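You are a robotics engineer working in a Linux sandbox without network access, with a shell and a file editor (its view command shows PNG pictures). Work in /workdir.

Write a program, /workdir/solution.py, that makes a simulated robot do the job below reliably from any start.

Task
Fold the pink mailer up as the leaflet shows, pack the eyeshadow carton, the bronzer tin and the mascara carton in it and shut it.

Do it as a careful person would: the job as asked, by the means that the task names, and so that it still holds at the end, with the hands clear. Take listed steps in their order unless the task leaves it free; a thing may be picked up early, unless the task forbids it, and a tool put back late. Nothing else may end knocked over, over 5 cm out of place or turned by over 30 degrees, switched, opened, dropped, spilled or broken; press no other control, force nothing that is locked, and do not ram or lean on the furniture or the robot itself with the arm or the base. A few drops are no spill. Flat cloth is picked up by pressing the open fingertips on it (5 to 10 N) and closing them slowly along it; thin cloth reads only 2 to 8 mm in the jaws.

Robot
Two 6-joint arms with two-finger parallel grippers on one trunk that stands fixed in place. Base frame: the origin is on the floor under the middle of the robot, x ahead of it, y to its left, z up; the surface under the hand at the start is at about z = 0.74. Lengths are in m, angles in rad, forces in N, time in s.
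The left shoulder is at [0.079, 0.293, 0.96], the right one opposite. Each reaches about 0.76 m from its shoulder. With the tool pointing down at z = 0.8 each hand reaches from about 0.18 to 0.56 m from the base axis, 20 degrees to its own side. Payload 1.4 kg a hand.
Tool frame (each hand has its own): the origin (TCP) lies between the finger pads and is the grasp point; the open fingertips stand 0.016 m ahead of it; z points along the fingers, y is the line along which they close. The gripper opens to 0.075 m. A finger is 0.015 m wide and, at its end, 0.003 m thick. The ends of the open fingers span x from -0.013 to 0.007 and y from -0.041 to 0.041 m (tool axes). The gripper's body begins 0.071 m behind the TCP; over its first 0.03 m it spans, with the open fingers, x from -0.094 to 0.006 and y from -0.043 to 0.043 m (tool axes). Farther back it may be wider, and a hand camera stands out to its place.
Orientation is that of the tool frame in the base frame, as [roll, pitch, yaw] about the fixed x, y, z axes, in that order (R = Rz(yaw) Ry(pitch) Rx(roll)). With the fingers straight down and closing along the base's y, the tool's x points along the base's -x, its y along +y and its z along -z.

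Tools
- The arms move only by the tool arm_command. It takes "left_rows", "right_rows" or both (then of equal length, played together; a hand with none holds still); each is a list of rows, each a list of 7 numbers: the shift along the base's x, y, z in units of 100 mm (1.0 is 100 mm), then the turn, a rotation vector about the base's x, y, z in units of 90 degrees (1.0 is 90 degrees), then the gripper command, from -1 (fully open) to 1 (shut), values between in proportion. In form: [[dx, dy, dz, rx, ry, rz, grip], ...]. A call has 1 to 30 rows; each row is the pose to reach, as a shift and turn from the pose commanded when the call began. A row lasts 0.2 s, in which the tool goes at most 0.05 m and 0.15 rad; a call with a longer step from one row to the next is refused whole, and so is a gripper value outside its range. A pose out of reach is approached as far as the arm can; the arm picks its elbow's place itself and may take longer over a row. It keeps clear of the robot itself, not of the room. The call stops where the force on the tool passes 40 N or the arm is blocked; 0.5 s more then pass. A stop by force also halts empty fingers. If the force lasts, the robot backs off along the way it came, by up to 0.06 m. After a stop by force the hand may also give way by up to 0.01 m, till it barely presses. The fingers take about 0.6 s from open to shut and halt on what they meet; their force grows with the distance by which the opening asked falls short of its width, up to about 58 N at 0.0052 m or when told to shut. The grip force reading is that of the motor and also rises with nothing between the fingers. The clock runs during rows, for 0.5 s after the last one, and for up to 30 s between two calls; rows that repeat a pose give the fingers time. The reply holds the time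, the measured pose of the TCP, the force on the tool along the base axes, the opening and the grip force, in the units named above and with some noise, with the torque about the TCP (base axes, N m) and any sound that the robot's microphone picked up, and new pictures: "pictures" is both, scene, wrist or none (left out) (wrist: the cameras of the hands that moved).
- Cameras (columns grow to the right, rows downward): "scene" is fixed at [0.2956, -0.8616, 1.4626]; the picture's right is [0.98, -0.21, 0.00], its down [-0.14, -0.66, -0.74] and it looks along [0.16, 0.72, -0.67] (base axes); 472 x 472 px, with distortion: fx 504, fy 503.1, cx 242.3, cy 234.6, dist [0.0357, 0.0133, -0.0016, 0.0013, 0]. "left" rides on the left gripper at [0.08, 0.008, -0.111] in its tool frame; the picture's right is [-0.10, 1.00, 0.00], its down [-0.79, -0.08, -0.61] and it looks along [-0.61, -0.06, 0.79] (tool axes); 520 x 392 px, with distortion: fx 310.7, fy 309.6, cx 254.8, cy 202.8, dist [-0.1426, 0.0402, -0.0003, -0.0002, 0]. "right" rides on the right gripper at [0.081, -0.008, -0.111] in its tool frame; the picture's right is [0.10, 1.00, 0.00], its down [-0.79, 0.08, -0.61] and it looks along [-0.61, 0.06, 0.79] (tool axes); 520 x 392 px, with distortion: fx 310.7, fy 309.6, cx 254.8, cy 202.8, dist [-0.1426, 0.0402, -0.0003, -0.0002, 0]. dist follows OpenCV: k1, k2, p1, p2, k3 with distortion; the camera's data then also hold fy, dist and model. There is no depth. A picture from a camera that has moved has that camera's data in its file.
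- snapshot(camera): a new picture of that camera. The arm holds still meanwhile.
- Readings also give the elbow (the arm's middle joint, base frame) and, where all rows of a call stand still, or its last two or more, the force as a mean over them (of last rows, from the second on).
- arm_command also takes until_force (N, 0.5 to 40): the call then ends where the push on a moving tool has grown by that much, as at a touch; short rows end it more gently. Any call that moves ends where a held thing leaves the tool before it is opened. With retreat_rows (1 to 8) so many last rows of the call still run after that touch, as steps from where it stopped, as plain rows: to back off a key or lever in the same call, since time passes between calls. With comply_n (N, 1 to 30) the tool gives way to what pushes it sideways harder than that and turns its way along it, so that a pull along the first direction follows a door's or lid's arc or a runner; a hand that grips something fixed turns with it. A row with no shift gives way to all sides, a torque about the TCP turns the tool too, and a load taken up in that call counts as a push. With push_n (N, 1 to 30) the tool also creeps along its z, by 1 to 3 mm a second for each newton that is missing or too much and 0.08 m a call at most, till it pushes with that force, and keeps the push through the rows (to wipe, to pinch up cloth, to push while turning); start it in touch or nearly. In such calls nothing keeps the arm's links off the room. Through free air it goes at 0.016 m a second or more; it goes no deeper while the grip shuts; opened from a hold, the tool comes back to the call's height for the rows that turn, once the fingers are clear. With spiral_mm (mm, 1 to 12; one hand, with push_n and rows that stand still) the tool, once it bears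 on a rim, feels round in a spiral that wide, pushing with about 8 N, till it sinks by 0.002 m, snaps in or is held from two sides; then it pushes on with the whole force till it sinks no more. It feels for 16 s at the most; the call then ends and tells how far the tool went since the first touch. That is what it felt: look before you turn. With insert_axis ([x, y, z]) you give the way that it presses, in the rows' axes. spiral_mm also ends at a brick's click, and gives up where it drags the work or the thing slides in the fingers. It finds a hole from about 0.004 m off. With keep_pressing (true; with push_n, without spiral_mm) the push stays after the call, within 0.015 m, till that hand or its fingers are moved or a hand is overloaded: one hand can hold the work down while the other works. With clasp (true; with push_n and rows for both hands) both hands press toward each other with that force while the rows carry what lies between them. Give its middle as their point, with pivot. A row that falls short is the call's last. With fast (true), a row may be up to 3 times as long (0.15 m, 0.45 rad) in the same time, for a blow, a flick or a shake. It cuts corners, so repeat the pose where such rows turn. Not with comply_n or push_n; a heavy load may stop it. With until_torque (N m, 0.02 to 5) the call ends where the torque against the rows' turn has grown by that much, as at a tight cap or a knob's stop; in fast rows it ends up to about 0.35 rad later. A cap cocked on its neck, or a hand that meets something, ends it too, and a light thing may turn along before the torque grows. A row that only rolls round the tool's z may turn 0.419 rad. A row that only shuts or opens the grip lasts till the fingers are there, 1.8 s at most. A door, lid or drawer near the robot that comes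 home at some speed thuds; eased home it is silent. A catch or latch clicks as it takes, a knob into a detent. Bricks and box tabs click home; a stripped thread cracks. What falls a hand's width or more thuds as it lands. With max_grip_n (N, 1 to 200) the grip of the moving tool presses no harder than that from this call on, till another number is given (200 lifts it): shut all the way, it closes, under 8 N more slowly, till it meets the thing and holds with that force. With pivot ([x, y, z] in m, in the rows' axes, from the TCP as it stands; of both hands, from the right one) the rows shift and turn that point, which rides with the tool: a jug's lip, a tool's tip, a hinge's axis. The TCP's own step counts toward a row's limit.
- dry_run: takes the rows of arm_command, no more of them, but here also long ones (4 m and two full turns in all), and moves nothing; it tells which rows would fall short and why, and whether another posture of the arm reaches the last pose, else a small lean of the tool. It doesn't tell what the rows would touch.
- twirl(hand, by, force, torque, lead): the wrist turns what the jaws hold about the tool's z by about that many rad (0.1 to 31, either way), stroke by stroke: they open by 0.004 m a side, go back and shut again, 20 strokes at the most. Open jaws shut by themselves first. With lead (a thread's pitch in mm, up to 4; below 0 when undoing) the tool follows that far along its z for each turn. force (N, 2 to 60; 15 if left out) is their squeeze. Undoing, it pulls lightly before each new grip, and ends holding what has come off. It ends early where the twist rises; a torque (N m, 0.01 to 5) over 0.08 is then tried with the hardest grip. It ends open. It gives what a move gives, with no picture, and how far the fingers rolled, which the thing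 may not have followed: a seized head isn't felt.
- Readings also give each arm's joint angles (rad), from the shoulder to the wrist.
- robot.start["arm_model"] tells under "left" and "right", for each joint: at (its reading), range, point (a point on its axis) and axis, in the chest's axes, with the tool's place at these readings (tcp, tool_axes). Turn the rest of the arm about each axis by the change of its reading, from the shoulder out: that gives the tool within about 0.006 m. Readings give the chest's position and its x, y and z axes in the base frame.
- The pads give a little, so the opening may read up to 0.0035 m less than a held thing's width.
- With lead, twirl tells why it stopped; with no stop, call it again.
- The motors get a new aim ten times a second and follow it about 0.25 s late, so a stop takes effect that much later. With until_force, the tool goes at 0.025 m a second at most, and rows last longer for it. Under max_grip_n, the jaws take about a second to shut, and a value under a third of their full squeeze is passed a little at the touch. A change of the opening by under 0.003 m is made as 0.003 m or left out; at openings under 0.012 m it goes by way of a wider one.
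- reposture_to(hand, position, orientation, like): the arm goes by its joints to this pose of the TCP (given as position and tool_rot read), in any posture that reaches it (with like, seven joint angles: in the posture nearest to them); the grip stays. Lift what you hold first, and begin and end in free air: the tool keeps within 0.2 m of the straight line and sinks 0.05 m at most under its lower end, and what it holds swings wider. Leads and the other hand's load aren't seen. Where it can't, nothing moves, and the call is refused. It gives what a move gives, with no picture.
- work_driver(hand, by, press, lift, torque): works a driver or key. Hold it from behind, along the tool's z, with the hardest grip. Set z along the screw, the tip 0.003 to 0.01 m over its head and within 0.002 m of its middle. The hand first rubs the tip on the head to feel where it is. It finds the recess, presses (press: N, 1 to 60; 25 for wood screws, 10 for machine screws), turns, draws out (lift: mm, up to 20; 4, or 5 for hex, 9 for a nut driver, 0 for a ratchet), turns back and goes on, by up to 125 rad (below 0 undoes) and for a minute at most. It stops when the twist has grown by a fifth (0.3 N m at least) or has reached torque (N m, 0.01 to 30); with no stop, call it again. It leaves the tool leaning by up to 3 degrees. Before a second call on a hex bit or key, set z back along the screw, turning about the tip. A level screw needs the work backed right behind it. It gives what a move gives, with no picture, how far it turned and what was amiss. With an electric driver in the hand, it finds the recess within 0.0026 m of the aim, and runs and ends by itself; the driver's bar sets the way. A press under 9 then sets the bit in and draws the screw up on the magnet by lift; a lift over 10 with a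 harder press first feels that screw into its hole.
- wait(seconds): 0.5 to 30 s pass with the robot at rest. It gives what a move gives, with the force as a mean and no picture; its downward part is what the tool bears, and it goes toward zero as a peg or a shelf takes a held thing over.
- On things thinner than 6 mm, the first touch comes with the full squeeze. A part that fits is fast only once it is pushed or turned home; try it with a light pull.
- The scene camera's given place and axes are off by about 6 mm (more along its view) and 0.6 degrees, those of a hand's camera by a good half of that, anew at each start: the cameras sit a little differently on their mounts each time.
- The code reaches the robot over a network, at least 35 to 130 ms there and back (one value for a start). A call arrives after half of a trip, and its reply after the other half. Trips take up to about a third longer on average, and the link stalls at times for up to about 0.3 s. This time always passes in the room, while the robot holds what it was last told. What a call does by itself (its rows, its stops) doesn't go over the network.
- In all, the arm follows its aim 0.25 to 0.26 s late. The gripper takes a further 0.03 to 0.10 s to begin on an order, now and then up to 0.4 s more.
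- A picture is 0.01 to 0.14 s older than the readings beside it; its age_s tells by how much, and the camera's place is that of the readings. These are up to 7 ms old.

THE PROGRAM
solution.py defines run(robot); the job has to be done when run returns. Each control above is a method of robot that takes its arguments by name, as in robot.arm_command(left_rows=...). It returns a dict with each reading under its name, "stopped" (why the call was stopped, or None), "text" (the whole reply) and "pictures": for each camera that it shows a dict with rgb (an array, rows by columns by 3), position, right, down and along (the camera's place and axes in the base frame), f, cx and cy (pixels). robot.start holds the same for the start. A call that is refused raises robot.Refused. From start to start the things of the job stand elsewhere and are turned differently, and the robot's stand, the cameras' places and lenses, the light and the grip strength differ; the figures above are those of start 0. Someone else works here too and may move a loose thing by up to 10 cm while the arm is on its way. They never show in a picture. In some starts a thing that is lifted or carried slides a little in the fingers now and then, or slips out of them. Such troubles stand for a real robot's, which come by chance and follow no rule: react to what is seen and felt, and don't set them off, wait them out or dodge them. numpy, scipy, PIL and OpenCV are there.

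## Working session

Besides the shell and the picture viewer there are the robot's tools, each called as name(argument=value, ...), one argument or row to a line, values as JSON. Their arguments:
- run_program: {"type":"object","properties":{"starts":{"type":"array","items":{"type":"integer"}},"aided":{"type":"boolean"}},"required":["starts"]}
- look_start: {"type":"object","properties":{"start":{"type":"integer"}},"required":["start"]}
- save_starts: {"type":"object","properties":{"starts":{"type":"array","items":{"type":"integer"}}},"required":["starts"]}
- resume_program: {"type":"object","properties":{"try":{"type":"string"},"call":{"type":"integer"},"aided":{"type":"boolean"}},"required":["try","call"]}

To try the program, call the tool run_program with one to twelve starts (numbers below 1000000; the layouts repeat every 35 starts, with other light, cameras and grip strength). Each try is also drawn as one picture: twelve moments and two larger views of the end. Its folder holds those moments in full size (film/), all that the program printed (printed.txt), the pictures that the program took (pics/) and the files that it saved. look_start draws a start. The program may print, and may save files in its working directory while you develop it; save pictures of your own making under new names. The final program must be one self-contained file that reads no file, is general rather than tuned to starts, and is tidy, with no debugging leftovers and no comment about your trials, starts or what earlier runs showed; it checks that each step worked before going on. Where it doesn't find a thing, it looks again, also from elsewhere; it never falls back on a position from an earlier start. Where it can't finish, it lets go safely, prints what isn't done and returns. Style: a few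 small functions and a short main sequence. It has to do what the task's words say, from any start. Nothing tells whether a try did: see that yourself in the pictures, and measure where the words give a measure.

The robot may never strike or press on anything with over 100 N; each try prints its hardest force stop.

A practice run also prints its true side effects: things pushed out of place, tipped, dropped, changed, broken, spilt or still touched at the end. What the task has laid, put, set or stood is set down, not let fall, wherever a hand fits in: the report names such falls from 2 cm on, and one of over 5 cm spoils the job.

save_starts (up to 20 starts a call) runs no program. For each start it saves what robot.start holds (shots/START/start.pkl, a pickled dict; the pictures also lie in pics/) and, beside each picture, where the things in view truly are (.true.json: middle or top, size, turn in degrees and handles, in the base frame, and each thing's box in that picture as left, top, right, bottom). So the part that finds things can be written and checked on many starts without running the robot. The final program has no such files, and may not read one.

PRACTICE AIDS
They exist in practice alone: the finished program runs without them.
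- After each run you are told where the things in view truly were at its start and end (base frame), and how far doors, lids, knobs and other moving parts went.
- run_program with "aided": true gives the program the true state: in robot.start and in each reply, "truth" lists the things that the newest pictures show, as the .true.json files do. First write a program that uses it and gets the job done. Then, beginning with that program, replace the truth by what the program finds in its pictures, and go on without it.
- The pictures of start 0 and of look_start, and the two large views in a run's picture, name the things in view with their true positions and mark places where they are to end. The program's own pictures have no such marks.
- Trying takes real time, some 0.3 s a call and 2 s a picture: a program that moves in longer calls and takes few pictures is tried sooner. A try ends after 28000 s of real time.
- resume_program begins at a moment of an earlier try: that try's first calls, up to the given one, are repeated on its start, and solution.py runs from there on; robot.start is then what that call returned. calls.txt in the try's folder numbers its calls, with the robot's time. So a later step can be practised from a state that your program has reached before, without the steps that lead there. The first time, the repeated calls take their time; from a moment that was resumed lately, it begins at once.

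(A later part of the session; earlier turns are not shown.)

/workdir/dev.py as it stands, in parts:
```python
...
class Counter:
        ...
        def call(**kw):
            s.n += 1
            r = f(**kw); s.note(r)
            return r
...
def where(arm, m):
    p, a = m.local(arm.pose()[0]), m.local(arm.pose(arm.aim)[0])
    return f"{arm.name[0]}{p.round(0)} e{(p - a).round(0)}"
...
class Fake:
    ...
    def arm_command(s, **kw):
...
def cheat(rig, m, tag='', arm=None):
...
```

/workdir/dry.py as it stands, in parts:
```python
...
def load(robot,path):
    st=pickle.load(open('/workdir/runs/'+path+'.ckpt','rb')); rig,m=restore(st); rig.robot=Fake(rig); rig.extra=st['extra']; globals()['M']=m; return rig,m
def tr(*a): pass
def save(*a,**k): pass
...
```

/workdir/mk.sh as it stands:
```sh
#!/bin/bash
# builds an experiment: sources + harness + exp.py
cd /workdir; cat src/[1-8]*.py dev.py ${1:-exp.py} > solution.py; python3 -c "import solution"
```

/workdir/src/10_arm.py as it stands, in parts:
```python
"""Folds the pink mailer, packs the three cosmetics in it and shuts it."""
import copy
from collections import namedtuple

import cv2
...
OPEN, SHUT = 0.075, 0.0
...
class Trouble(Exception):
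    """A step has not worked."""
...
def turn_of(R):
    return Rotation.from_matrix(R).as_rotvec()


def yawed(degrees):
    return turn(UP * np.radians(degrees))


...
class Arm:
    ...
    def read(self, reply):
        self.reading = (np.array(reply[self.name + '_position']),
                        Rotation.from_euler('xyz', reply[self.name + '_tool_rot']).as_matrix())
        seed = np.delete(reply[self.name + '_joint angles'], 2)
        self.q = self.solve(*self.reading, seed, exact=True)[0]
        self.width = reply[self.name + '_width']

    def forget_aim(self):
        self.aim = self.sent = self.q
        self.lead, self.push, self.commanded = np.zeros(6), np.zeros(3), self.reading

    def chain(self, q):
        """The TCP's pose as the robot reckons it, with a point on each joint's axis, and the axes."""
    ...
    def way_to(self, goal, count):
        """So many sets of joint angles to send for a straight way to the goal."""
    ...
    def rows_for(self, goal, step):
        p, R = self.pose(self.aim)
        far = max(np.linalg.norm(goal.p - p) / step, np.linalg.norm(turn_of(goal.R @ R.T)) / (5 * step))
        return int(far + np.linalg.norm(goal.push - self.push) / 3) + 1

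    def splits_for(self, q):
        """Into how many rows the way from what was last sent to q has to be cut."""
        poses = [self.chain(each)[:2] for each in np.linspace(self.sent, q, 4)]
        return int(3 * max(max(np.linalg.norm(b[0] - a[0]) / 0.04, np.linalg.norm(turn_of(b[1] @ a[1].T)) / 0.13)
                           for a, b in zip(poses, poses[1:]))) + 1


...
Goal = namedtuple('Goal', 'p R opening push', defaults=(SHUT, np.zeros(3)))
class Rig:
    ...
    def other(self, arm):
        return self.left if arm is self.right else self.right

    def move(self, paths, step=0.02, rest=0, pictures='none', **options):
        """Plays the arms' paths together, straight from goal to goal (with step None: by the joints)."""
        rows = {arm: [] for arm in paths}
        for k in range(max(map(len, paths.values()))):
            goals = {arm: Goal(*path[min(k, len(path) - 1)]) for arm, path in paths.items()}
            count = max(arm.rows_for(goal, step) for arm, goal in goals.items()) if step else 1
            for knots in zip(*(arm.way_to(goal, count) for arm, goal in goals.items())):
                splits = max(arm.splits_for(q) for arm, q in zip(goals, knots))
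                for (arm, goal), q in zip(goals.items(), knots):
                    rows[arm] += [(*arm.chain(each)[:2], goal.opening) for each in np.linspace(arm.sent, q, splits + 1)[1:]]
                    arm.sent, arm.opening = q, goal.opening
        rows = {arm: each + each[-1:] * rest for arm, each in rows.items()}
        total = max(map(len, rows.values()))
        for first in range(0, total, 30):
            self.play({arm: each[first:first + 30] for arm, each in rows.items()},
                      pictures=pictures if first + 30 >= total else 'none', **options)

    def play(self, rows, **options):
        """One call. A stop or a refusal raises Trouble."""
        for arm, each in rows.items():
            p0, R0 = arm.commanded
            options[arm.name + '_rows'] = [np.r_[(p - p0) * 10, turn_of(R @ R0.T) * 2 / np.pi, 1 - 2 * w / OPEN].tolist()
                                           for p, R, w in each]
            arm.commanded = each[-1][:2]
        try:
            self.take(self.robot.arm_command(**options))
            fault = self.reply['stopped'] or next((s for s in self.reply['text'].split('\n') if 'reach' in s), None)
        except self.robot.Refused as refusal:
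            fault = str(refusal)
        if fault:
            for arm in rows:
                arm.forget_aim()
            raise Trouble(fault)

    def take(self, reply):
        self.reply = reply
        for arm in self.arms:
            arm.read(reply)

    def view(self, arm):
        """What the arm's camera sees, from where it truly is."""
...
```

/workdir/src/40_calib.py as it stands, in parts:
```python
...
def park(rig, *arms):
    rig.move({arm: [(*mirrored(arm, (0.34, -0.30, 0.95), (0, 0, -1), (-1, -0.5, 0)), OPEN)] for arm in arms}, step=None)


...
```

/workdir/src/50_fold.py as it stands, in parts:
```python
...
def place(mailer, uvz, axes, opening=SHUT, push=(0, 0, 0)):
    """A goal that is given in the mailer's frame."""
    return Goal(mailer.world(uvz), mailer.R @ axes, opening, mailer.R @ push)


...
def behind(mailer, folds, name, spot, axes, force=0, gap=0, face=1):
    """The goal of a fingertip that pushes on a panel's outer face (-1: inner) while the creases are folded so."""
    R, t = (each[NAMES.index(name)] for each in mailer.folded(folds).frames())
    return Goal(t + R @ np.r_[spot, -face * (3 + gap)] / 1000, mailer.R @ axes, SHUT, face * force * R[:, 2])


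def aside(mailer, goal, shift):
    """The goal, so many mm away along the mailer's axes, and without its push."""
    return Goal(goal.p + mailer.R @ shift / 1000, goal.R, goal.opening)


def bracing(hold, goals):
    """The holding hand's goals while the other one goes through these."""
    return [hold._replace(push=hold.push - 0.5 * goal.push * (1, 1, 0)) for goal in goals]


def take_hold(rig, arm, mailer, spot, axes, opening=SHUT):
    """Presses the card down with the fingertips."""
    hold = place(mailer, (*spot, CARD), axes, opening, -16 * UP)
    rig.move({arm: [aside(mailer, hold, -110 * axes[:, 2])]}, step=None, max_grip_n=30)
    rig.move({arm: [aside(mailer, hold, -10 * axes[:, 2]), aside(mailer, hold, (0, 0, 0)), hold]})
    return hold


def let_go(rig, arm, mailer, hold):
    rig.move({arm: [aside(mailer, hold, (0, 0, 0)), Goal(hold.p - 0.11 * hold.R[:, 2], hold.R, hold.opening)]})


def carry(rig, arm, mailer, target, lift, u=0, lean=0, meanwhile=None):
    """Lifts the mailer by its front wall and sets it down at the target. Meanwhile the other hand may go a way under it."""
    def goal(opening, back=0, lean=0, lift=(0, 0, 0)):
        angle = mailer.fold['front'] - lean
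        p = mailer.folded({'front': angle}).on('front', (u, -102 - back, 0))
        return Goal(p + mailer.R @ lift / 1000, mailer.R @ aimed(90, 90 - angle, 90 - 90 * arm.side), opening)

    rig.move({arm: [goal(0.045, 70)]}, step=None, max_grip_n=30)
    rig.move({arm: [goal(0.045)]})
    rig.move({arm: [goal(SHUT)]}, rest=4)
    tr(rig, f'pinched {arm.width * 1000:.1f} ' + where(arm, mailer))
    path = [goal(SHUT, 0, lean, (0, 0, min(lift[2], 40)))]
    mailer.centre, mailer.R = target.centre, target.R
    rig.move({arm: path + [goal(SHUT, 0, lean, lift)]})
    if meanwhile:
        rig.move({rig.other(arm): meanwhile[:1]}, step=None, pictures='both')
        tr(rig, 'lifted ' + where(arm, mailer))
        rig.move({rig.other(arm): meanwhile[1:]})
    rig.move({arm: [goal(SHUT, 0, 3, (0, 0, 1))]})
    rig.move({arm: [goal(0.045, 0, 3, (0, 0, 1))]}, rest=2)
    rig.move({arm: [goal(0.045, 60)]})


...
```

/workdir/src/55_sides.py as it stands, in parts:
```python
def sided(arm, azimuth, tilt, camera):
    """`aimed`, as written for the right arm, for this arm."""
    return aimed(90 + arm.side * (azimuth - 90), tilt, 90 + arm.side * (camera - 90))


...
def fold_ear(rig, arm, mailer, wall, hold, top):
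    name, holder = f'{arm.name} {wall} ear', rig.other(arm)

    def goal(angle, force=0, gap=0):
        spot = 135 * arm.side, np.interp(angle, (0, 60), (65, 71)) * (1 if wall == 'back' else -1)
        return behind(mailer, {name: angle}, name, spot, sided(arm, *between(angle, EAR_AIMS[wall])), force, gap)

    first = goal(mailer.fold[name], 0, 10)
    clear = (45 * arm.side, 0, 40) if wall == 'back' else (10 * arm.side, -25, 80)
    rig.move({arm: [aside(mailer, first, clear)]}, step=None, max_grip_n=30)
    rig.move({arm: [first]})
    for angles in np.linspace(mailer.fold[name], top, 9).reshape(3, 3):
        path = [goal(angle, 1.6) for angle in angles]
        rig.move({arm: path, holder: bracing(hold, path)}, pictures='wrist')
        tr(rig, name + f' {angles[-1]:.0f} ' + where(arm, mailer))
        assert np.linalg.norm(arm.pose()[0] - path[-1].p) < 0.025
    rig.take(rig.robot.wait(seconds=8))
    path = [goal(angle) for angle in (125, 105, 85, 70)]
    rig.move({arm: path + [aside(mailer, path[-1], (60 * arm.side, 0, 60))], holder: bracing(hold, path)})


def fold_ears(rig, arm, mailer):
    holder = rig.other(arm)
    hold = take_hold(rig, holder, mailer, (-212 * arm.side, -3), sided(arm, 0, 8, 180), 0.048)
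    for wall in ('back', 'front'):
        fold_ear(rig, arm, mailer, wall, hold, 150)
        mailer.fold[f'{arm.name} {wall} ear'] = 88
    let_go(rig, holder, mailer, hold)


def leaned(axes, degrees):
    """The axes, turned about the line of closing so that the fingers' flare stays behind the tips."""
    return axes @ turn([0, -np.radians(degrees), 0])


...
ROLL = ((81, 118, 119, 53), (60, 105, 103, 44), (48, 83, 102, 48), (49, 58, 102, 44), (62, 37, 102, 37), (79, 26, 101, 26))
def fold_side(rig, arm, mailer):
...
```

resume_program(
  try="040_start19",
  call=144,
  aided=true,
)

```text
start 19: the program crashed; ended at 421 s after 20 calls; force stops 0; side effects: gift is still touched; gift right side is still touched; gift right inner is still touched; picture: runs/041_start19/film.png
truly, at the start (base frame, m): pink mailer middle [0.379, -0.035, 0.741], turned -87.0 degrees; eyeshadow carton middle [0.289, 0.272, 0.748], turned 73.0 degrees; pink mailer inside top [0.383, -0.035, 0.743], turned -87.0 degrees; bronzer tin middle [0.4, 0.297, 0.748], turned -75.0 degrees; mascara carton middle [0.331, -0.357, 0.749], turned -54.0 degrees; pink mailer right front ear middle [0.295, -0.16, 0.741], turned to -0.0 degrees (shut 90.0, open 0.0); pink mailer left front ear middle [0.283, 0.08, 0.741], turned to -0.0 degrees (shut 90.0, open 0.0); pink mailer left wall top middle [0.37, 0.137, 0.741], turned to 0.0 degrees (shut 90.0, open 0.0); pink mailer left outer wall middle [0.372, 0.099, 0.741], turned to -0.0 degrees (shut 90.0, open 0.0); pink mailer left inner wall middle [0.368, 0.176, 0.741], turned to 0.0 degrees (shut 90.0, open 0.0); pink mailer right outer wall middle [0.386, -0.169, 0.741], turned to -0.0 degrees (shut 90.0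, open 0.0); pink mailer front wall middle [0.288, -0.04, 0.741], turned to 0.0 degrees (shut 90.0, open 0.0); pink mailer right wall top middle [0.388, -0.208, 0.741], turned to 0.0 degrees (shut 90.0, open 0.0); pink mailer right inner wall middle [0.39, -0.246, 0.741], turned to 0.0 degrees (shut 90.0, open 0.0); pink mailer left back ear middle [0.464, 0.089, 0.741], turned to 0.0 degrees (shut 90.0, open 0.0); pink mailer right back ear middle [0.476, -0.15, 0.741], turned to 0.0 degrees (shut 90.0, open 0.0)
truly, at the end (base frame, m): pink mailer middle [0.386, 0.01, 0.741], turned -90.0 degrees; eyeshadow carton middle [0.289, 0.272, 0.748], turned 73.0 degrees; pink mailer inside top [0.39, 0.01, 0.743], turned -90.0 degrees; bronzer tin middle [0.4, 0.297, 0.748], turned -75.0 degrees; pink mailer right wall top middle [0.386, -0.08, 0.815], turned to 44.6 degrees (shut 90.0, open 0.0); pink mailer right inner wall middle [0.386, -0.051, 0.794], turned to 81.8 degrees (shut 90.0, open 0.0); pink mailer right outer wall middle [0.386, -0.085, 0.777], turned to 94.5 degrees (shut 90.0, open 0.0); pink mailer right front ear middle [0.343, -0.078, 0.781], turned to 105.6 degrees (shut 90.0, open 0.0); pink mailer right back ear middle [0.43, -0.078, 0.781], turned to 105.7 degrees (shut 90.0, open 0.0); pink mailer left front ear middle [0.343, 0.105, 0.782], turned to 89.4 degrees (shut 90.0, open 0.0); pink mailer left outer wall middle [0.386, 0.144, 0.742], turned to 0.2 degrees (shut 90.0, open 0.0); pink mailer front wall middle [0.319, 0.01, 0.775], turned to 72.9 degrees (shut 90.0, open 0.0); pink mailer back wall middle [0.454, 0.01, 0.775], turned to 71.9 degrees (shut 90.0, open 0.0); pink mailer left back ear middle [0.46, 0.13, 0.772], turned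 to -17.0 degrees (shut 90.0, open 0.0); pink mailer right lid wing middle [0.482, -0.103, 0.861], turned to 0.0 degrees (shut 90.0, open 0.0); pink mailer left wall top middle [0.385, 0.183, 0.742], turned to -0.1 degrees (shut 90.0, open 0.0)
truly, parts that move: pink mailer right front ear turns from 90 (shut) to 0 (open) degrees: -0 at the start, -8.7 to 160.6 on the way, 105.6 at the end; pink mailer left front ear turns from 90 (shut) to 0 (open) degrees: -0 at the start, -8.7 to 150.8 on the way, 89.4 at the end; pink mailer left wall top turns from 90 (shut) to 0 (open) degrees: 0 at the start, -0.2 to 0 on the way, -0.1 at the end; pink mailer left outer wall turns from 90 (shut) to 0 (open) degrees: -0 at the start, -0 to 1.1 on the way, 0.2 at the end; pink mailer left inner wall turns from 90 (shut) to 0 (open) degrees: 0 at the start, 0 to 0.2 on the way, 0.2 at the end; pink mailer right outer wall turns from 90 (shut) to 0 (open) degrees: -0 at the start, -0.3 to 96.9 on the way, 94.5 at the end; pink mailer front wall turns from 90 (shut) to 0 (open) degrees: 0 at the start, 0 to 79.7 on the way, 72.9 at the end; pink mailer right wall top turns from 90 (shut) to 0 (open) degrees: 0 at the start, -0.1 to 59.1 on the way, 44.6 at the end
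pinched 2.4 l[ 23. -67.  42.] e[-2. -1. -4.] @384,-3,0,-89,0 BW=73 FW=78 LBE=-18 LFE=89 RBE=93 RFE=95
lifted l[ 26. -87.  74.] e[-0. -5. -5.] @382,-4,27,-91,9 FW=52
== propped @386,10,1,-90,0 FW=76 RIW=3 ROW=4 RWT=3
up r[104.  -2.  88.] e[ 1. -2.  1.] ROW=87
[ckpt up call 159 t=411]
open r[102.  -3.  84.] e[ 2. -3. -1.] RBE=100 RFE=102 RIW=7 ROW=93 RWT=8
(60, 105, 103, 44) w74.4 r[85. -1. 75.] e[ 4. -1.  0.] RBE=110 RFE=119 RIW=13 ROW=96 RWT=25
(48, 83, 102, 48) w65.7 r[77.  1. 68.] e[2. 1. 3.] FW=74 RBE=116 RWT=56
(49, 58, 102, 44) w56.7 r[70.  4. 59.] e[-6.  4.  8.] RFE=116 RIW=40 RWT=59
Traceback (most recent call last):
  File "solution.py", line 992, in run
    fold_side(rig,R,m)
    ~~~~~~~~~^^^^^^^^^
  File "solution.py", line 881, in fold_side
    rig.move({arm: [astride(*knot)]}, step=0.008, pictures='both')
    ~~~~~~~~^^^^^^^^^^^^^^^^^^^^^^^^^^^^^^^^^^^^^^^^^^^^^^^^^^^^^^
  File "solution.py", line 212, in move
    self.play({arm: each[first:first + 30] for arm, each in rows.items()},
    ~~~~~~~~~^^^^^^^^^^^^^^^^^^^^^^^^^^^^^^^^^^^^^^^^^^^^^^^^^^^^^^^^^^^^^
  File "solution.py", line 230, in play
    raise Trouble(fault)
<run_path>.Trouble: stopped in row 7 (right hand): the held thing left the tool; the commanded pose is now the measured one
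```

```bash
cd /workdir && ls runs/041_start19/pics | tail -30; cat mont.py; tail -22 runs/041_start19/calls.txt | cut -c1-250
```

```text
194_left.json
194_left.png
195_scene.json
195_scene.png
198_left.json
198_left.png
198_right.json
198_right.png
198_scene.json
198_scene.png
199_right.json
199_right.png
199_scene.json
199_scene.png
200_right.json
200_right.png
200_scene.json
200_scene.png
201_right.json
201_right.png
201_scene.json
201_scene.png
202_right.json
202_right.png
202_scene.json
202_scene.png
203_right.json
203_right.png
203_scene.json
203_scene.png
import sys, cv2, numpy as np
def mont(paths, out, cols=3, scale=1.0, labels=None):
    ims=[cv2.imread(p) if isinstance(p,str) else p for p in paths]
    ims=[cv2.resize(i,None,fx=scale,fy=scale,interpolation=cv2.INTER_CUBIC if scale>1 else cv2.INTER_AREA) for i in ims]
    h=max(i.shape[0] for i in ims); w=max(i.shape[1] for i in ims)
    rows=(len(ims)+cols-1)//cols
    M=np.zeros((rows*h,cols*w,3),np.uint8)
    for k,i in enumerate(ims):
        r,c=divmod(k,cols)
        M[r*h:r*h+i.shape[0],c*w:c*w+i.shape[1]]=i
        lab = labels[k] if labels else (paths[k].split('/')[-1][:-4] if isinstance(paths[k],str) else str(k))
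        cv2.putText(M,str(lab),(c*w+4,r*h+14),cv2.FONT_HERSHEY_SIMPLEX,0.45,(0,255,255),1,cv2.LINE_AA)
    cv2.imwrite(out,M)
if __name__=='__main__':
    mont(sys.argv[4:],sys.argv[1],int(sys.argv[2]),float(sys.argv[3]))
143 381.4 s snapshot
144 384.6 s arm_command
145 387.4 s arm_command
146 388.7 s arm_command
147 391.9 s arm_command
148 393.5 s arm_command
149 396.4 s arm_command
150 398.4 s arm_command
151 399.6 s arm_command
152 401.0 s arm_command
153 402.1 s arm_command
154 403.2 s wait
155 403.2 s snapshot
156 403.3 s snapshot
157 404.9 s arm_command
158 407.9 s arm_command
159 411.3 s arm_command
160 412.7 s arm_command
161 413.9 s arm_command
162 416.5 s arm_command
163 418.7 s arm_command
164 421.0 s arm_command
```

View /workdir/runs/041_start19/film.png

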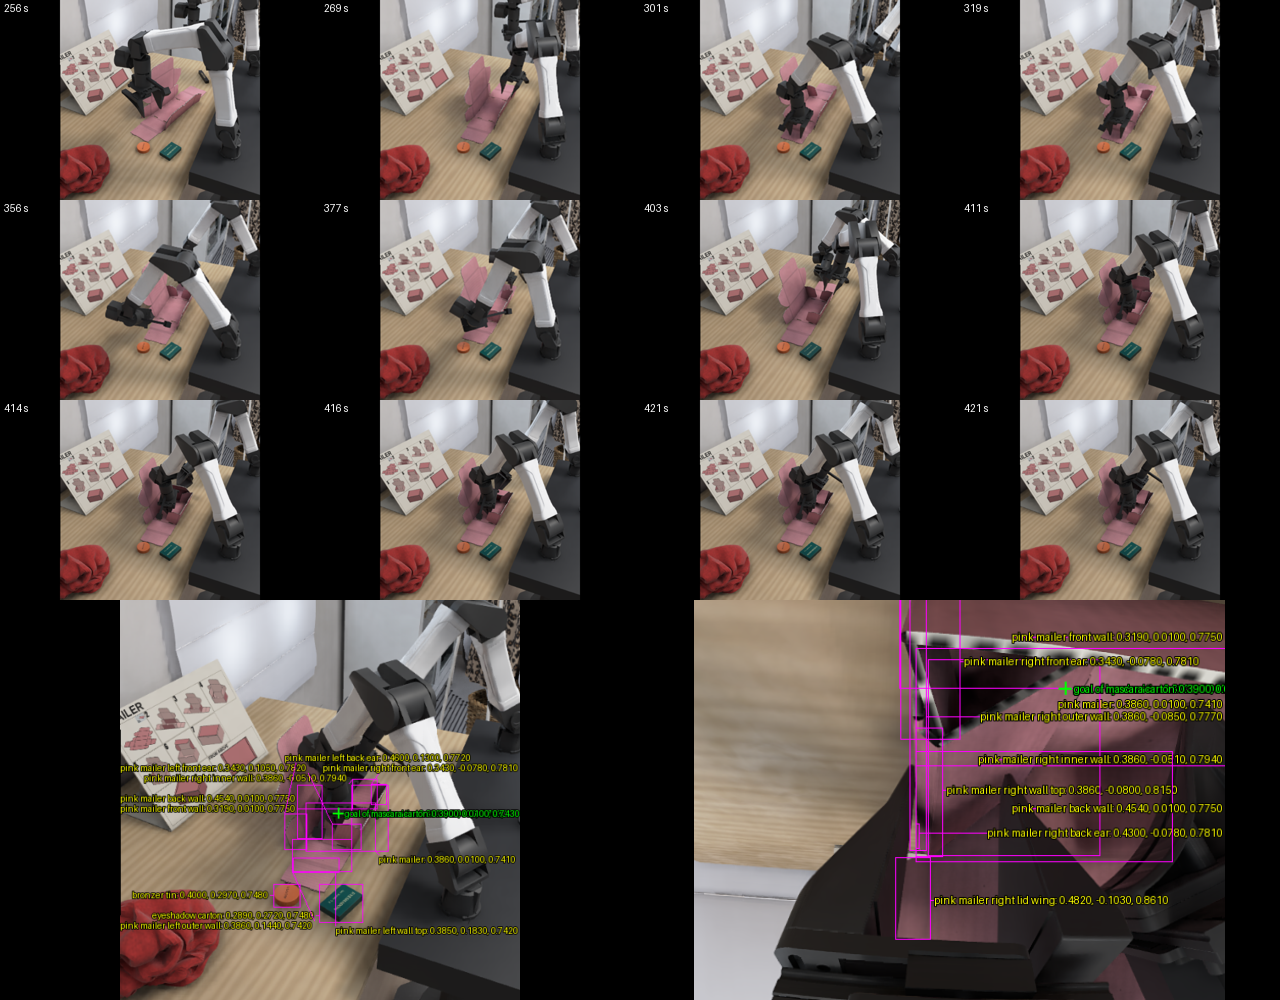

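```bash
cd /workdir && cat runs/040_start19/printed.txt; cd runs/041_start19/pics; python3 /workdir/mont.py /tmp/a.png 3 0.85 198_right.png 199_right.png 200_right.png 201_right.png 202_right.png 203_right.png 198_left.png 194_left.png 195_scene.png
```

```text
pinched 2.7 l[ -0. -65.  44.] e[-0. -1. -3.] @385,6,0,-105,0 BW=88 FW=80 LBE=-17 LFE=-9 RBE=-13 RFE=-9
== carried @390,-3,0,-90,0 BW=83 FW=76
right back ear 28 r[135.  43.  16.] e[ 1. -1.  1.] @388,-3,2,-91,1 RBE=26
right back ear 89 r[97. 15. 21.] e[-1. -4.  1.] RBE=91
right back ear 150 r[59. 40. 24.] e[-3.  4.  5.] BW=72 RBE=156
right front ear 31 r[130. -43.  17.] e[-1. -1. -0.] RBE=93 RFE=30
right front ear 90 r[ 97. -21.  24.] e[-0. -0. -1.] RFE=93
right front ear 150 r[ 62. -42.  20.] e[ 0. -4. -1.] RFE=160
== ears @389,-3,0,-90,0 RFE=96
[ckpt earsright call 123 t=327]
left back ear 25 l[-131.   37.   13.] e[ 4. -8. -1.] @381,-4,1,-88,0
left back ear 87 l[-96.  14.  23.] e[ 4. -4.  2.] 
left back ear 150 l[-55.  46.  28.] e[ 7. 10.  9.] 
left front ear 31 l[-129.  -43.   17.] e[ 2. -1.  0.] @385,-4,3,-89,1 LFE=33
left front ear 90 l[-97. -22.  24.] e[ 1. -1. -1.] @386,-4,1,-89,0 LFE=91
left front ear 150 l[-62. -39.  20.] e[-1. -0. -1.] LFE=150
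== ears LFE=89
[ckpt earsleft call 144 t=385]
==  
```

View /tmp/a.png

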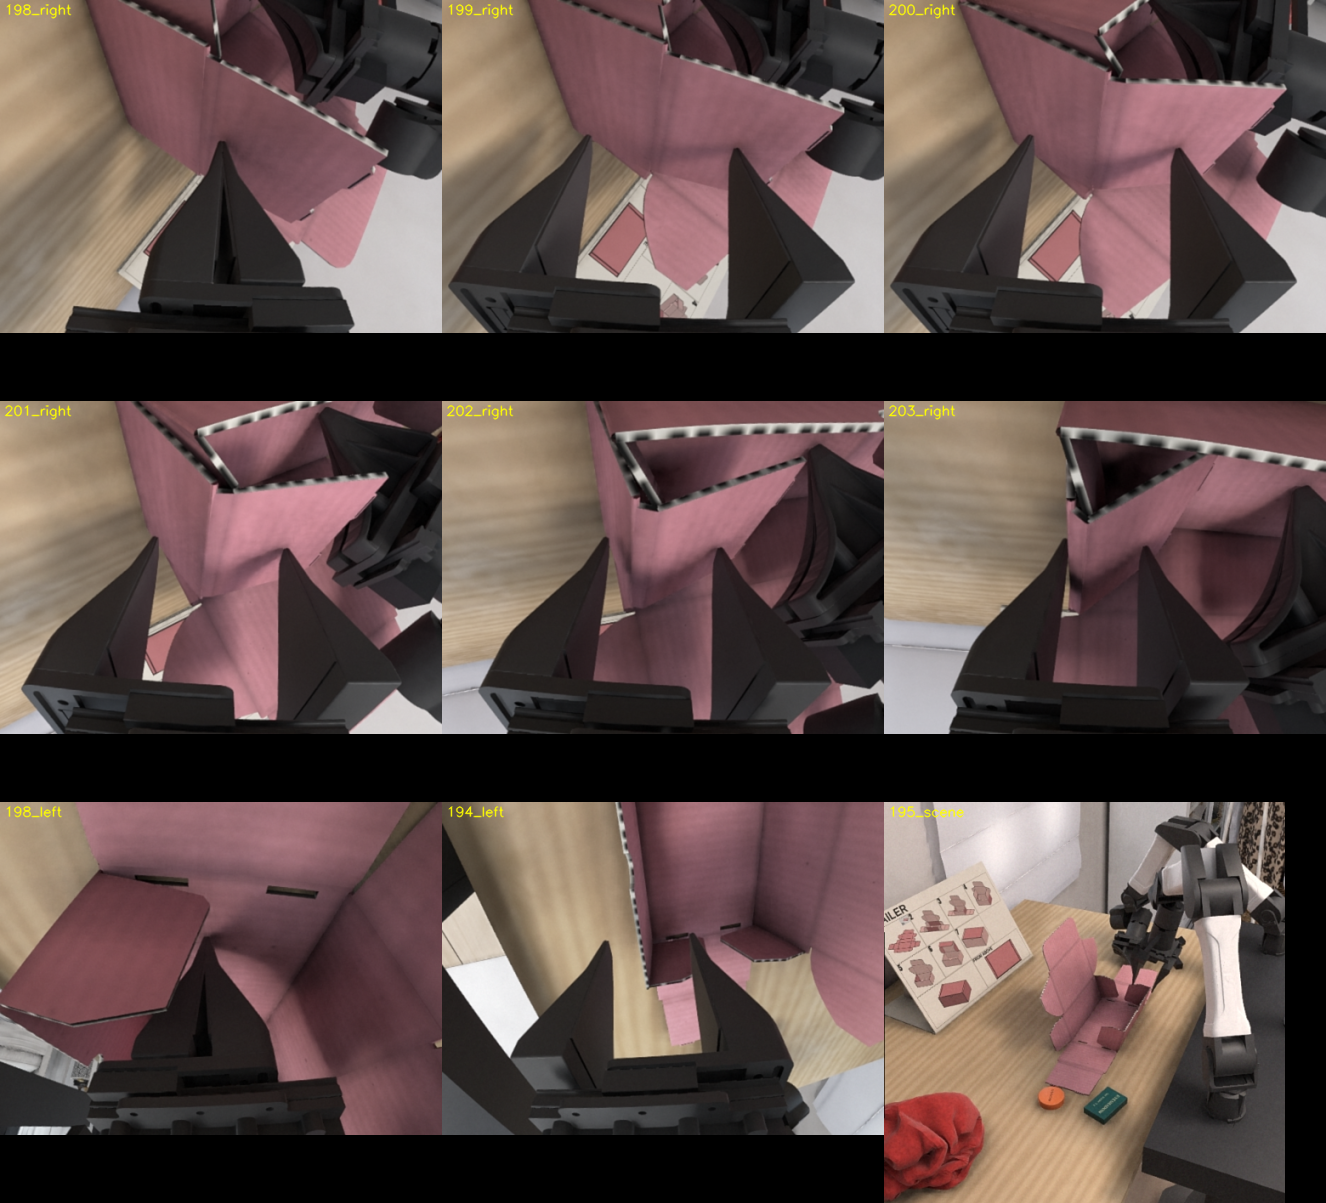

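```bash
cd /workdir
python3 - <<'E'
import re
p='src/10_arm.py'; s=open(p).read()
old=s[s.index("    def move(self, paths"):s.index("    def take(self, reply)")]
new='''    def move(self, paths, step=0.02, rest=0, pictures='none', **options):
        """Plays the arms' paths together, straight from goal to goal (with step None: by the joints)."""
        rows, heading = {arm: [] for arm in paths}, []
        for k in range(max(map(len, paths.values()))):
            goals = {arm: Goal(*path[min(k, len(path) - 1)]) for arm, path in paths.items()}
            count = max(arm.rows_for(goal, step) for arm, goal in goals.items()) if step else 1
            for knots in zip(*(arm.way_to(goal, count) for arm, goal in goals.items())):
                splits = max(arm.splits_for(q) for arm, q in zip(goals, knots))
                heading += [k] * splits
                for (arm, goal), q in zip(goals.items(), knots):
                    rows[arm] += [(*arm.chain(each)[:2], goal.opening) for each in np.linspace(arm.sent, q, splits + 1)[1:]]
                    arm.sent, arm.opening = q, goal.opening
        rows = {arm: each + each[-1:] * rest for arm, each in rows.items()}
        total = len(heading) + rest
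        for first in range(0, total, 30):
            fault = self.play({arm: each[first:first + 30] for arm, each in rows.items()},
                              pictures=pictures if first + 30 >= total else 'none', **options)
            if fault and 'left the tool' in fault:  # card that slides between the fingers ends a call; grips are checked elsewhere
                k = heading[min(first + int(re.search(r'row (\\d+)', fault)[1]), len(heading)) - 1]
                return self.move({arm: path[min(k, len(path) - 1):] for arm, path in paths.items()}, step, rest, pictures, **options)
            if fault:
                raise Trouble(fault)

    def play(self, rows, **options):
        """One call. Returns why it was stopped or refused, if it was."""
        for arm, each in rows.items():
            p0, R0 = arm.commanded
            options[arm.name + '_rows'] = [np.r_[(p - p0) * 10, turn_of(R @ R0.T) * 2 / np.pi, 1 - 2 * w / OPEN].tolist()
                                           for p, R, w in each]
            arm.commanded = each[-1][:2]
        try:
            self.take(self.robot.arm_command(**options))
            fault = self.reply['stopped'] or next((s for s in self.reply['text'].split('\\n') if 'reach' in s), None)
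        except self.robot.Refused as refusal:
            fault = str(refusal)
        if fault:
            for arm in rows:
                arm.forget_aim()
        return fault

'''
s=s.replace(old,new).replace("import copy\n","import copy\nimport re\n")
open(p,'w').write(s)
E
cat > exp.py <<'E'
def run(robot):
    rig, m = load(robot, '041_start19/up')
    L, R = rig.arms
    arm, s, mailer = R, 1, m
    def astride(u0, z0, u1, z1, opening=None):
        axes = leaned(sided(arm, 180, np.degrees(np.arctan2(z0 - z1, u1 - u0)), 270), 28)
        return place(mailer, (s * (u0 + u1) / 2, 0, (z0 + z1) / 2), axes, min(OPEN, np.hypot(u1 - u0, z1 - z0) / 1000) if opening is None else opening)
    rig.move({arm: [astride(*ROLL[0])]}, rest=3, max_grip_n=15)
    rig.move({arm: [astride(*k) for k in ROLL[1:4]]}, step=0.008, pictures='wrist')
    tr(rig, 'roll')
    for knot in ROLL[4:]:
        rig.move({arm: [astride(*knot)]}, step=0.008, pictures='wrist')
        tr(rig, f'{knot} w{arm.width * 1000:.1f} ' + where(arm, mailer))
    for force in (8, 15, 30, 55):
        rig.move({arm: [astride(89, 24, 99, 24, SHUT)]}, rest=5, max_grip_n=force, pictures='wrist')
        tr(rig, f'G{force} w{arm.width * 1000:.1f} ' + where(arm, mailer) + str([t for t in rig.reply['text'].split('\n') if 'ound' in t or 'lick' in t]))
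    rig.move({arm: [astride(79, 26, 109, 26)]}, rest=4, pictures='both')
    tr(rig, 'opened')
    print(rig.reply['text'])
    rig.move({arm: [aside(mailer, astride(79, 26, 109, 26), (0, -45, 90))]},pictures='both')
    cheat(rig,m); save(rig,m,'sideR')
E
./mk.sh && cat dry.py
```

```text
# runs exp.py against the ideal robot, with clearance warnings
import sys,os
exec(open('/workdir/geom.py').read()); os.chdir('/workdir/tmp')
def load(robot,path):
    st=pickle.load(open('/workdir/runs/'+path+'.ckpt','rb')); rig,m=restore(st); rig.robot=Fake(rig); rig.extra=st['extra']; globals()['M']=m; return rig,m
def tr(*a): pass
def save(*a,**k): pass
_behind=behind; FOLDS={}
def behind(m,folds,*a,**k):
    g=_behind(m,folds,*a,**k); FOLDS[tuple(g.p[:2].round(5))]=folds; return g
_move=Rig.move
def move(self,paths,**kw):
    import inspect; fr=inspect.stack()[1]; worst={}
    for k in range(max(map(len,paths.values()))):
        items=[]
        for a in self.arms:
            b=copy.copy(a); g=Goal(*paths[a][min(k,len(paths[a])-1)]) if a in paths else Goal(*a.pose(a.aim),a.opening,a.push); items.append((b,g,a.aim))
        for b,g,q in items:
            if b.name in [a.name for a in paths]: M.fold.update(FOLDS.get(tuple(g.p[:2].round(5)),{}))
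        for key,v in clearances(M,items)[0].items(): worst[key]=min(worst.get(key,1e3),v)
    s=brief({k:v for k,v in worst.items()},LIM)
    if s: print(f'{fr.function}:{fr.lineno}',s)
    return _move(self,paths,**kw)
Rig.move=move; LIM=3
exec(open('/workdir/'+(sys.argv[1] if len(sys.argv)>1 else 'exp.py')).read()); run(None); print('dry ok')
```

resume_program(
  try="041_start19",
  call=159,
  aided=true,
)

```text
start 19: the program ran to its end; ended at 433 s after 12 calls; force stops 0; side effects: none; picture: runs/042_start19/film.png
truly, at the start (base frame, m): pink mailer middle [0.379, -0.035, 0.741], turned -87.0 degrees; eyeshadow carton middle [0.289, 0.272, 0.748], turned 73.0 degrees; pink mailer inside top [0.383, -0.035, 0.743], turned -87.0 degrees; bronzer tin middle [0.4, 0.297, 0.748], turned -75.0 degrees; mascara carton middle [0.331, -0.357, 0.749], turned -54.0 degrees; pink mailer right front ear middle [0.295, -0.16, 0.741], turned to -0.0 degrees (shut 90.0, open 0.0); pink mailer left front ear middle [0.283, 0.08, 0.741], turned to -0.0 degrees (shut 90.0, open 0.0); pink mailer left wall top middle [0.37, 0.137, 0.741], turned to 0.0 degrees (shut 90.0, open 0.0); pink mailer left outer wall middle [0.372, 0.099, 0.741], turned to -0.0 degrees (shut 90.0, open 0.0); pink mailer left inner wall middle [0.368, 0.176, 0.741], turned to 0.0 degrees (shut 90.0, open 0.0); pink mailer right outer wall middle [0.386, -0.169, 0.741], turned to -0.0 degrees (shut 90.0, open 0.0); pink mailer front wall middle [0.288, -0.04, 0.741], turned to 0.0 degrees (shut 90.0, open 0.0); pink mailer right wall top middle [0.388, -0.208, 0.741], turned to 0.0 degrees (shut 90.0, open 0.0); pink mailer right inner wall middle [0.39, -0.246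, 0.741], turned to 0.0 degrees (shut 90.0, open 0.0); pink mailer left back ear middle [0.464, 0.089, 0.741], turned to 0.0 degrees (shut 90.0, open 0.0); pink mailer right back ear middle [0.476, -0.15, 0.741], turned to 0.0 degrees (shut 90.0, open 0.0)
truly, at the end (base frame, m): pink mailer middle [0.367, 0.009, 0.741], turned -99.0 degrees; eyeshadow carton middle [0.289, 0.272, 0.748], turned 73.0 degrees; pink mailer inside top [0.371, 0.008, 0.743], turned -99.0 degrees; bronzer tin middle [0.4, 0.297, 0.748], turned -75.0 degrees; pink mailer right inner wall middle [0.349, -0.101, 0.824], turned to 64.9 degrees (shut 90.0, open 0.0); pink mailer left front ear middle [0.341, 0.11, 0.781], turned to 89.2 degrees (shut 90.0, open 0.0); pink mailer right wall top middle [0.344, -0.13, 0.802], turned to 30.3 degrees (shut 90.0, open 0.0); pink mailer left outer wall middle [0.389, 0.141, 0.742], turned to 0.3 degrees (shut 90.0, open 0.0); pink mailer back wall middle [0.434, -0.002, 0.775], turned to 72.4 degrees (shut 90.0, open 0.0); pink mailer front wall middle [0.302, 0.02, 0.775], turned to 73.1 degrees (shut 90.0, open 0.0); pink mailer right front ear middle [0.31, -0.079, 0.781], turned to 88.3 degrees (shut 90.0, open 0.0); pink mailer left back ear middle [0.458, 0.115, 0.772], turned to -13.0 degrees (shut 90.0, open 0.0); pink mailer right outer wall middle [0.348, -0.109, 0.77], turned to 53.6 degrees (shut 90.0, open 0.0); pink mailer right back ear middle [0.394, -0.093, 0.782], turned to 87.7 degrees (shut 90.0, open 0.0); pink mailer right lid wing middle [0.442, -0.119, 0.861], turned to 0.0 degrees (shut 90.0, open 0.0); pink mailer left wall top middle [0.396, 0.179, 0.742], turned to 0.4 degrees (shut 90.0, open 0.0)
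truly, parts that move: pink mailer right front ear turns from 90 (shut) to 0 (open) degrees: -0 at the start, -0 to 115.2 on the way, 88.3 at the end; pink mailer left front ear turns from 90 (shut) to 0 (open) degrees: -0 at the start, -0 to 89.4 on the way, 89.2 at the end; pink mailer left wall top turns from 90 (shut) to 0 (open) degrees: 0 at the start, -0.1 to 0.4 on the way, 0.4 at the end; pink mailer left outer wall turns from 90 (shut) to 0 (open) degrees: -0 at the start, -0 to 0.3 on the way, 0.3 at the end; pink mailer left inner wall turns from 90 (shut) to 0 (open) degrees: 0 at the start, 0 to 0.2 on the way, 0.2 at the end; pink mailer right outer wall turns from 90 (shut) to 0 (open) degrees: -0 at the start, -0 to 96.2 on the way, 53.6 at the end; pink mailer front wall turns from 90 (shut) to 0 (open) degrees: 0 at the start, 0 to 77.9 on the way, 73.1 at the end; pink mailer right wall top turns from 90 (shut) to 0 (open) degrees: 0 at the start, -0.1 to 58.8 on the way, 30.3 at the end
roll @386,10,0,-90,0 BW=73 FW=74 LBE=-17 LFE=89 RBE=115 RFE=115 RIW=41 ROW=96 RWT=59
(62, 37, 102, 37) w38.4 r[76.  7. 50.] e[-6.  7. 13.] RFE=103 RIW=85 ROW=94 RWT=46
(79, 26, 101, 26) w32.4 r[80.  8. 46.] e[-10.   8.  20.] RBE=99 RFE=99 RIW=99 RWT=42
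G8 w31.2 r[81.  8. 46.] e[-13.   8.  22.][] RIW=104 RWT=38
G15 w30.0 r[82.  8. 46.] e[-12.   8.  22.][] RBE=96 RFE=96 RIW=106 ROW=92
G30 w27.0 r[85.  8. 46.] e[-9.  8. 22.][] RFE=89 RIW=111 ROW=89
G55 w24.9 r[86.  8. 46.] e[-9.  8. 22.][] RIW=113 RWT=36
opened RIW=109
time: 430.8
left_position: [0.3737, 0.0584, 0.7642]
left_tool_rot: [-3.063, 0.391, 1.829]
left_force: [0.6, 0.5, 1.1]
left_mean force: [0.1, 0.42, 1.48]
left_wrist_torque: [0.0, 0.09, -0.02]
left_width: 0.0
left_grasp_force: 19.0
left_joint angles: [0.593, 0.642, 0.0, 1.885, 0.365, 1.257, -0.695]
left_elbow: [0.2081, 0.2, 1.1709]
right_position: [0.3853, -0.0663, 0.8064]
right_tool_rot: [3.033, 0.571, 3.08]
right_force: [-3.4, -2.8, 5.6]
right_mean force: [-2.87, -2.82, 5.17]
right_wrist_torque: [0.06, -0.04, -0.01]
right_width: 0.03
right_grasp_force: 9.9
right_joint angles: [0.679, 0.41, 0.0, 2.131, 0.091, 1.857, 0.632]
right_elbow: [0.1578, -0.2209, 1.2019]
right joints allow a turn about the tool's z of: [1.396, -2.793]
chest position: [-0.0002, -0.0001, 0.96]
chest axes: [[1.0, 0.0, 0.0001], [0.0, 1.0, 0.0], [-0.0001, 0.0, 1.0]]
==  @367,9,0,-99,0 LBE=-13 RBE=88 RIW=65 ROW=54 RWT=30
[ckpt sideR call 171 t=433]
```

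```bash
cd /workdir/runs/042_start19/pics; ls *right.png | tail -12; python3 /workdir/mont.py /tmp/a.png 3 0.85 $(ls *right.png | tail -9)
```

```text
201_right.png
203_right.png
204_right.png
205_right.png
206_right.png
207_right.png
208_right.png
209_right.png
210_right.png
211_right.png
212_right.png
```

View /tmp/a.png

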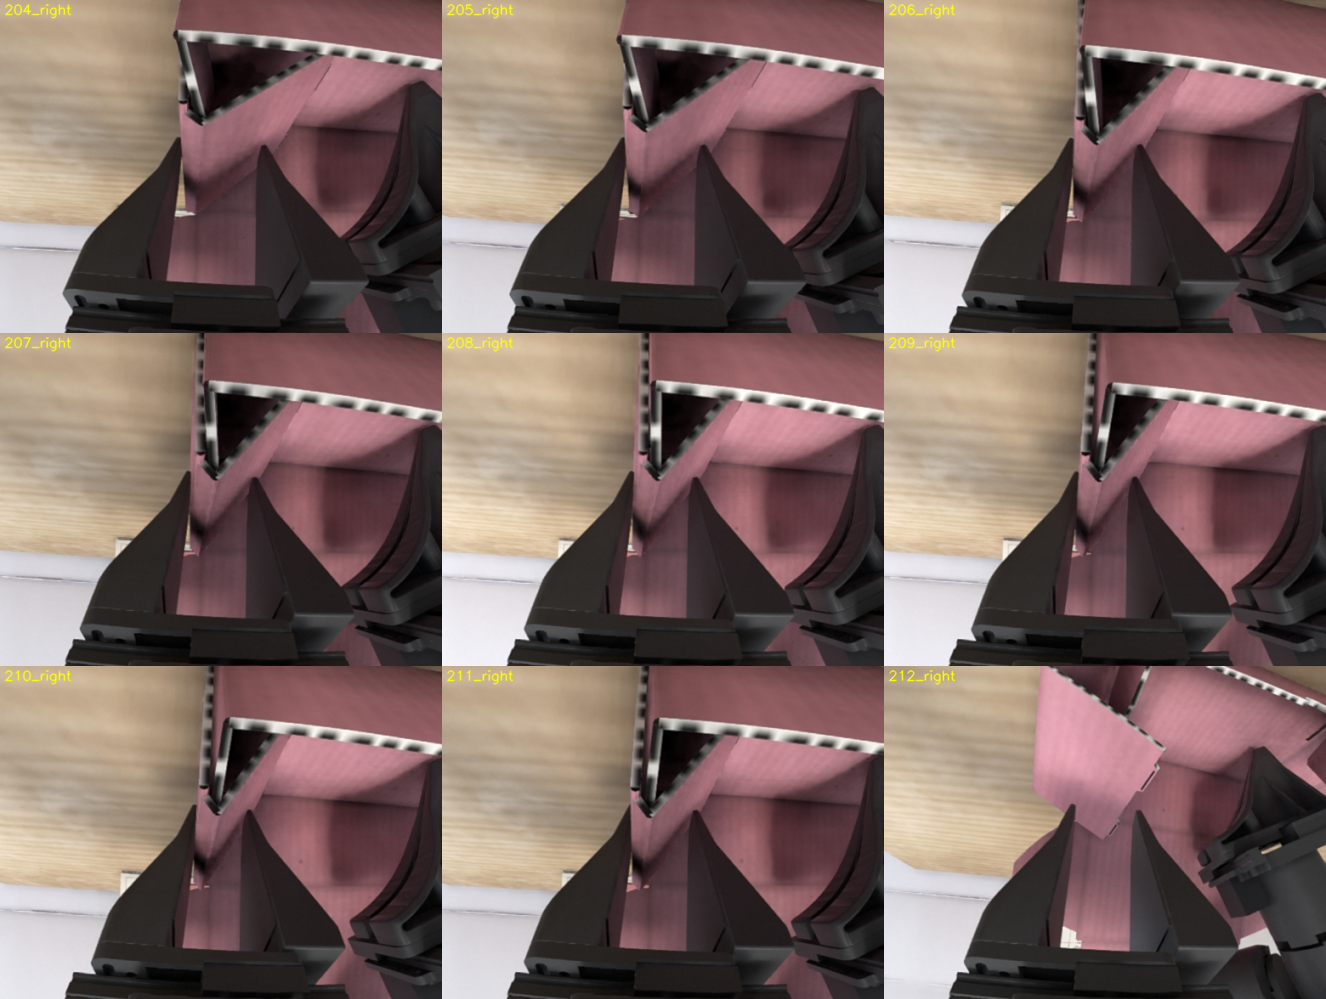

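```bash
cd /workdir
python3 - <<'E'
p='src/55_sides.py'; s=open(p).read()
s=s.replace("first = goal(mailer.fold[name], 0, 10)","first = goal(mailer.fold[name], 0, 16)")
old=s[s.index("def fold_ears("):s.index("def leaned(")]
new='''def set_upright(rig, arm, mailer, wall, hold):
    """Pushes the front or back wall in again, which leans out after its ears have been pressed against it."""
    def goal(angle, force=0, gap=0):
        if wall == 'back':
            return behind(mailer, {wall: angle}, wall, (66 * arm.side, 108), sided(arm, 210, 64, 296), force, gap)
        return behind(mailer, {wall: angle}, wall, (55 * arm.side, -110), sided(arm, 137, 35, 10), force, gap)

    first = goal(mailer.fold[wall] - 4, 0, 8)
    clear = aside(mailer, first, (110 * arm.side, 0, 10) if wall == 'back' else (0, -10, 60))
    rig.move({arm: [clear]}, step=None, max_grip_n=30)
    path = [first, goal(85, 1), goal(91, 3)]
    rig.move({arm: path, rig.other(arm): bracing(hold, path)}, rest=3, pictures='wrist')
    tr(rig, f'upright {wall} ' + where(arm, mailer))
    path = [goal(84), goal(80, 0, 6), clear]
    rig.move({arm: path, rig.other(arm): bracing(hold, path)})


def fold_ears(rig, arm, mailer, last):
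    holder = rig.other(arm)
    hold = take_hold(rig, holder, mailer, (-212 * arm.side, -3), sided(arm, 0, 8, 180), 0.048)
    for wall in ('back', 'front'):
        fold_ear(rig, arm, mailer, wall, hold, 150)
        mailer.fold[f'{arm.name} {wall} ear'] = 88
        cheat(rig, mailer, 'ear')
    if last:
        for wall in ('front', 'back'):
            set_upright(rig, arm, mailer, wall, hold)
            mailer.fold[wall] = 87
    let_go(rig, holder, mailer, hold)


'''
s=s.replace(old,new)
old=s[s.index("    rig.move({arm: [astride(*ROLL[0])]}"):]
new='''    rig.move({arm: [astride(*ROLL[0])]}, rest=3, max_grip_n=15)
    for knot in ROLL[1:]:
        rig.move({arm: [astride(*knot)]}, step=0.008, pictures='wrist')
        tr(rig, f'{knot} w{arm.width * 1000:.1f} ' + where(arm, mailer))
    for force in (8, 15, 30, 55):
        rig.move({arm: [astride(89, 24, 99, 24, SHUT)]}, rest=5, max_grip_n=force, pictures='wrist')
        tr(rig, f'G{force} w{arm.width * 1000:.1f} ' + where(arm, mailer) + str([t for t in rig.reply['text'].split('\\n') if 'ound' in t or 'lick' in t]))
    rig.move({arm: [astride(79, 26, 109, 26)]}, rest=4, pictures='wrist')
    tr(rig, 'opened')
    rig.move({arm: [aside(mailer, astride(79, 26, 109, 26), (0, -45, 90))]})
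    let_go(rig, holder, mailer, hold)
'''
s=s.replace(old,new)
open(p,'w').write(s)
p='src/50_fold.py'; s=open(p).read()
s=s.replace('''    rig.move({arm: [goal(SHUT, 0, 3, (0, 0, 1))]})
    rig.move({arm: [goal(0.045, 0, 3, (0, 0, 1))]}, rest=2)
    rig.move({arm: [goal(0.045, 60)]})''','''    upright = mailer.fold['front'] - 93
    rig.move({arm: [goal(SHUT, 0, 3, (0, 0, 1)), goal(SHUT, 0, upright, (0, 0, -1))]})
    mailer.fold['front'] = 88
    rig.move({arm: [goal(0.045)]}, rest=2)
    rig.move({arm: [goal(0.045, 60)]})''')
open(p,'w').write(s)
E
cat > exp.py <<'E'
def run(robot):
    rig, m = load(robot, '040_start19/earsright')
    L, R = rig.arms
    m.fold.update({'back':72,'front':76,'left back ear':-17,'left front ear':-9}); m.centre[:2]=(.3765,-.0035); m.R=yawed(-90)
    fold_ears(rig,L,m,True)
    park(rig,L,R); cheat(rig,m); save(rig,m,'ears')
    fold_side(rig,R,m)
    park(rig,L,R); cheat(rig,m); save(rig,m,'sideR')
E
./mk.sh && python3 dry.py; cat src/40_calib.py | head -30
```

```text
fold_ear:22 l:lim=3
fold_ear:26 l:LFE=1
set_upright:43 l:lim=-449


# ------------------------------------------------------------------------------ learning the arms' errors

FINGER_ENDS = np.array([[0.006, -0.04, 0.016], [0.006, 0.04, 0.016]]) - TIP
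# for the right arm: the fingertips' place, where the fingers point and where the camera stands
SURVEY = [((0.38, -0.10, 0.96), (0, 0, -1), (-1, -0.4, 0)), ((0.40, -0.12, 0.90), (0, 0.1, -1), (-0.3, -1, 0)),
          ((0.40, -0.14, 0.85), (0, 0.8, -1), (0, -1, 0)), ((0.36, -0.16, 0.84), (0.2, 1, -0.8), (-1, 0, 0)),
          ((0.36, 0.00, 0.87), (0, 0, -1), (-1, 0.7, 0)), ((0.44, 0.02, 0.85), (0.5, 0.2, -1), (-1, 0, 0)),
          ((0.48, -0.06, 0.87), (0.1, 0.3, -1), (0.5, -1, 0)), ((0.34, -0.06, 0.86), (0, 0.4, -1), (0.3, -1, 0)),
          ((0.46, -0.08, 0.84), (0.4, 0.9, -0.8), (0.3, -0.5, -1)), ((0.32, -0.18, 0.87), (0, 0, -1), (-0.8, -1, 0))]


def mirrored(arm, place, fingers, camera):
    """A pose that is written for the right arm, in the base frame, for this arm."""
    flip = np.array([1, arm.side, 1])
    return flip * place, facing(flip * fingers, flip * camera)


def park(rig, *arms):
    rig.move({arm: [(*mirrored(arm, (0.34, -0.30, 0.95), (0, 0, -1), (-1, -0.5, 0)), OPEN)] for arm in arms}, step=None)


def fingertip_pixels(arm, view, error):
    lens = copy.copy(view)
    lens.C, lens.R = arm.lens(error)
    return lens.project(FINGER_ENDS)


def sighting(arm, view, mailer):Traceback (most recent call last):
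  File "/workdir/dry.py", line 25, in <module>
    exec(open('/workdir/'+(sys.argv[1] if len(sys.argv)>1 else 'exp.py')).read()); run(None); print('dry ok')
                                                                                   ~~~^^^^^^
  File "<string>", line 5, in run
  File "/workdir/src/55_sides.py", line 60, in fold_ears
    set_upright(rig, arm, mailer, wall, hold)
    ~~~~~~~~~~~^^^^^^^^^^^^^^^^^^^^^^^^^^^^^^
  File "/workdir/src/55_sides.py", line 43, in set_upright
    rig.move({arm: [clear]}, step=None, max_grip_n=30)
    ~~~~~~~~^^^^^^^^^^^^^^^^^^^^^^^^^^^^^^^^^^^^^^^^^^
  File "/workdir/dry.py", line 23, in move
    return _move(self,paths,**kw)
  File "/workdir/src/10_arm.py", line 205, in move
    for knots in zip(*(arm.way_to(goal, count) for arm, goal in goals.items())):
                 ~~~^^^^^^^^^^^^^^^^^^^^^^^^^^^^^^^^^^^^^^^^^^^^^^^^^^^^^^^^^^^
  File "/workdir/src/10_arm.py", line 205, in <genexpr>
    for knots in zip(*(arm.way_to(goal, count) for arm, goal in goals.items())):
                       ~~~~~~~~~~^^^^^^^^^^^^^
  File "/workdir/dev.py", line 80, in way_checked
    out = _way(self, goal, count); p, R = self.pose(self.aim); e = np.linalg.norm(p - goal.p); an = np.degrees(np.linalg.norm(turn_of(R @ goal.R.T)))
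  File "/workdir/src/10_arm.py", line 167, in way_to
    raise Trouble(f"a pose is out of the {self.name} arm's reach")
Trouble: a pose is out of the left arm's reach
```

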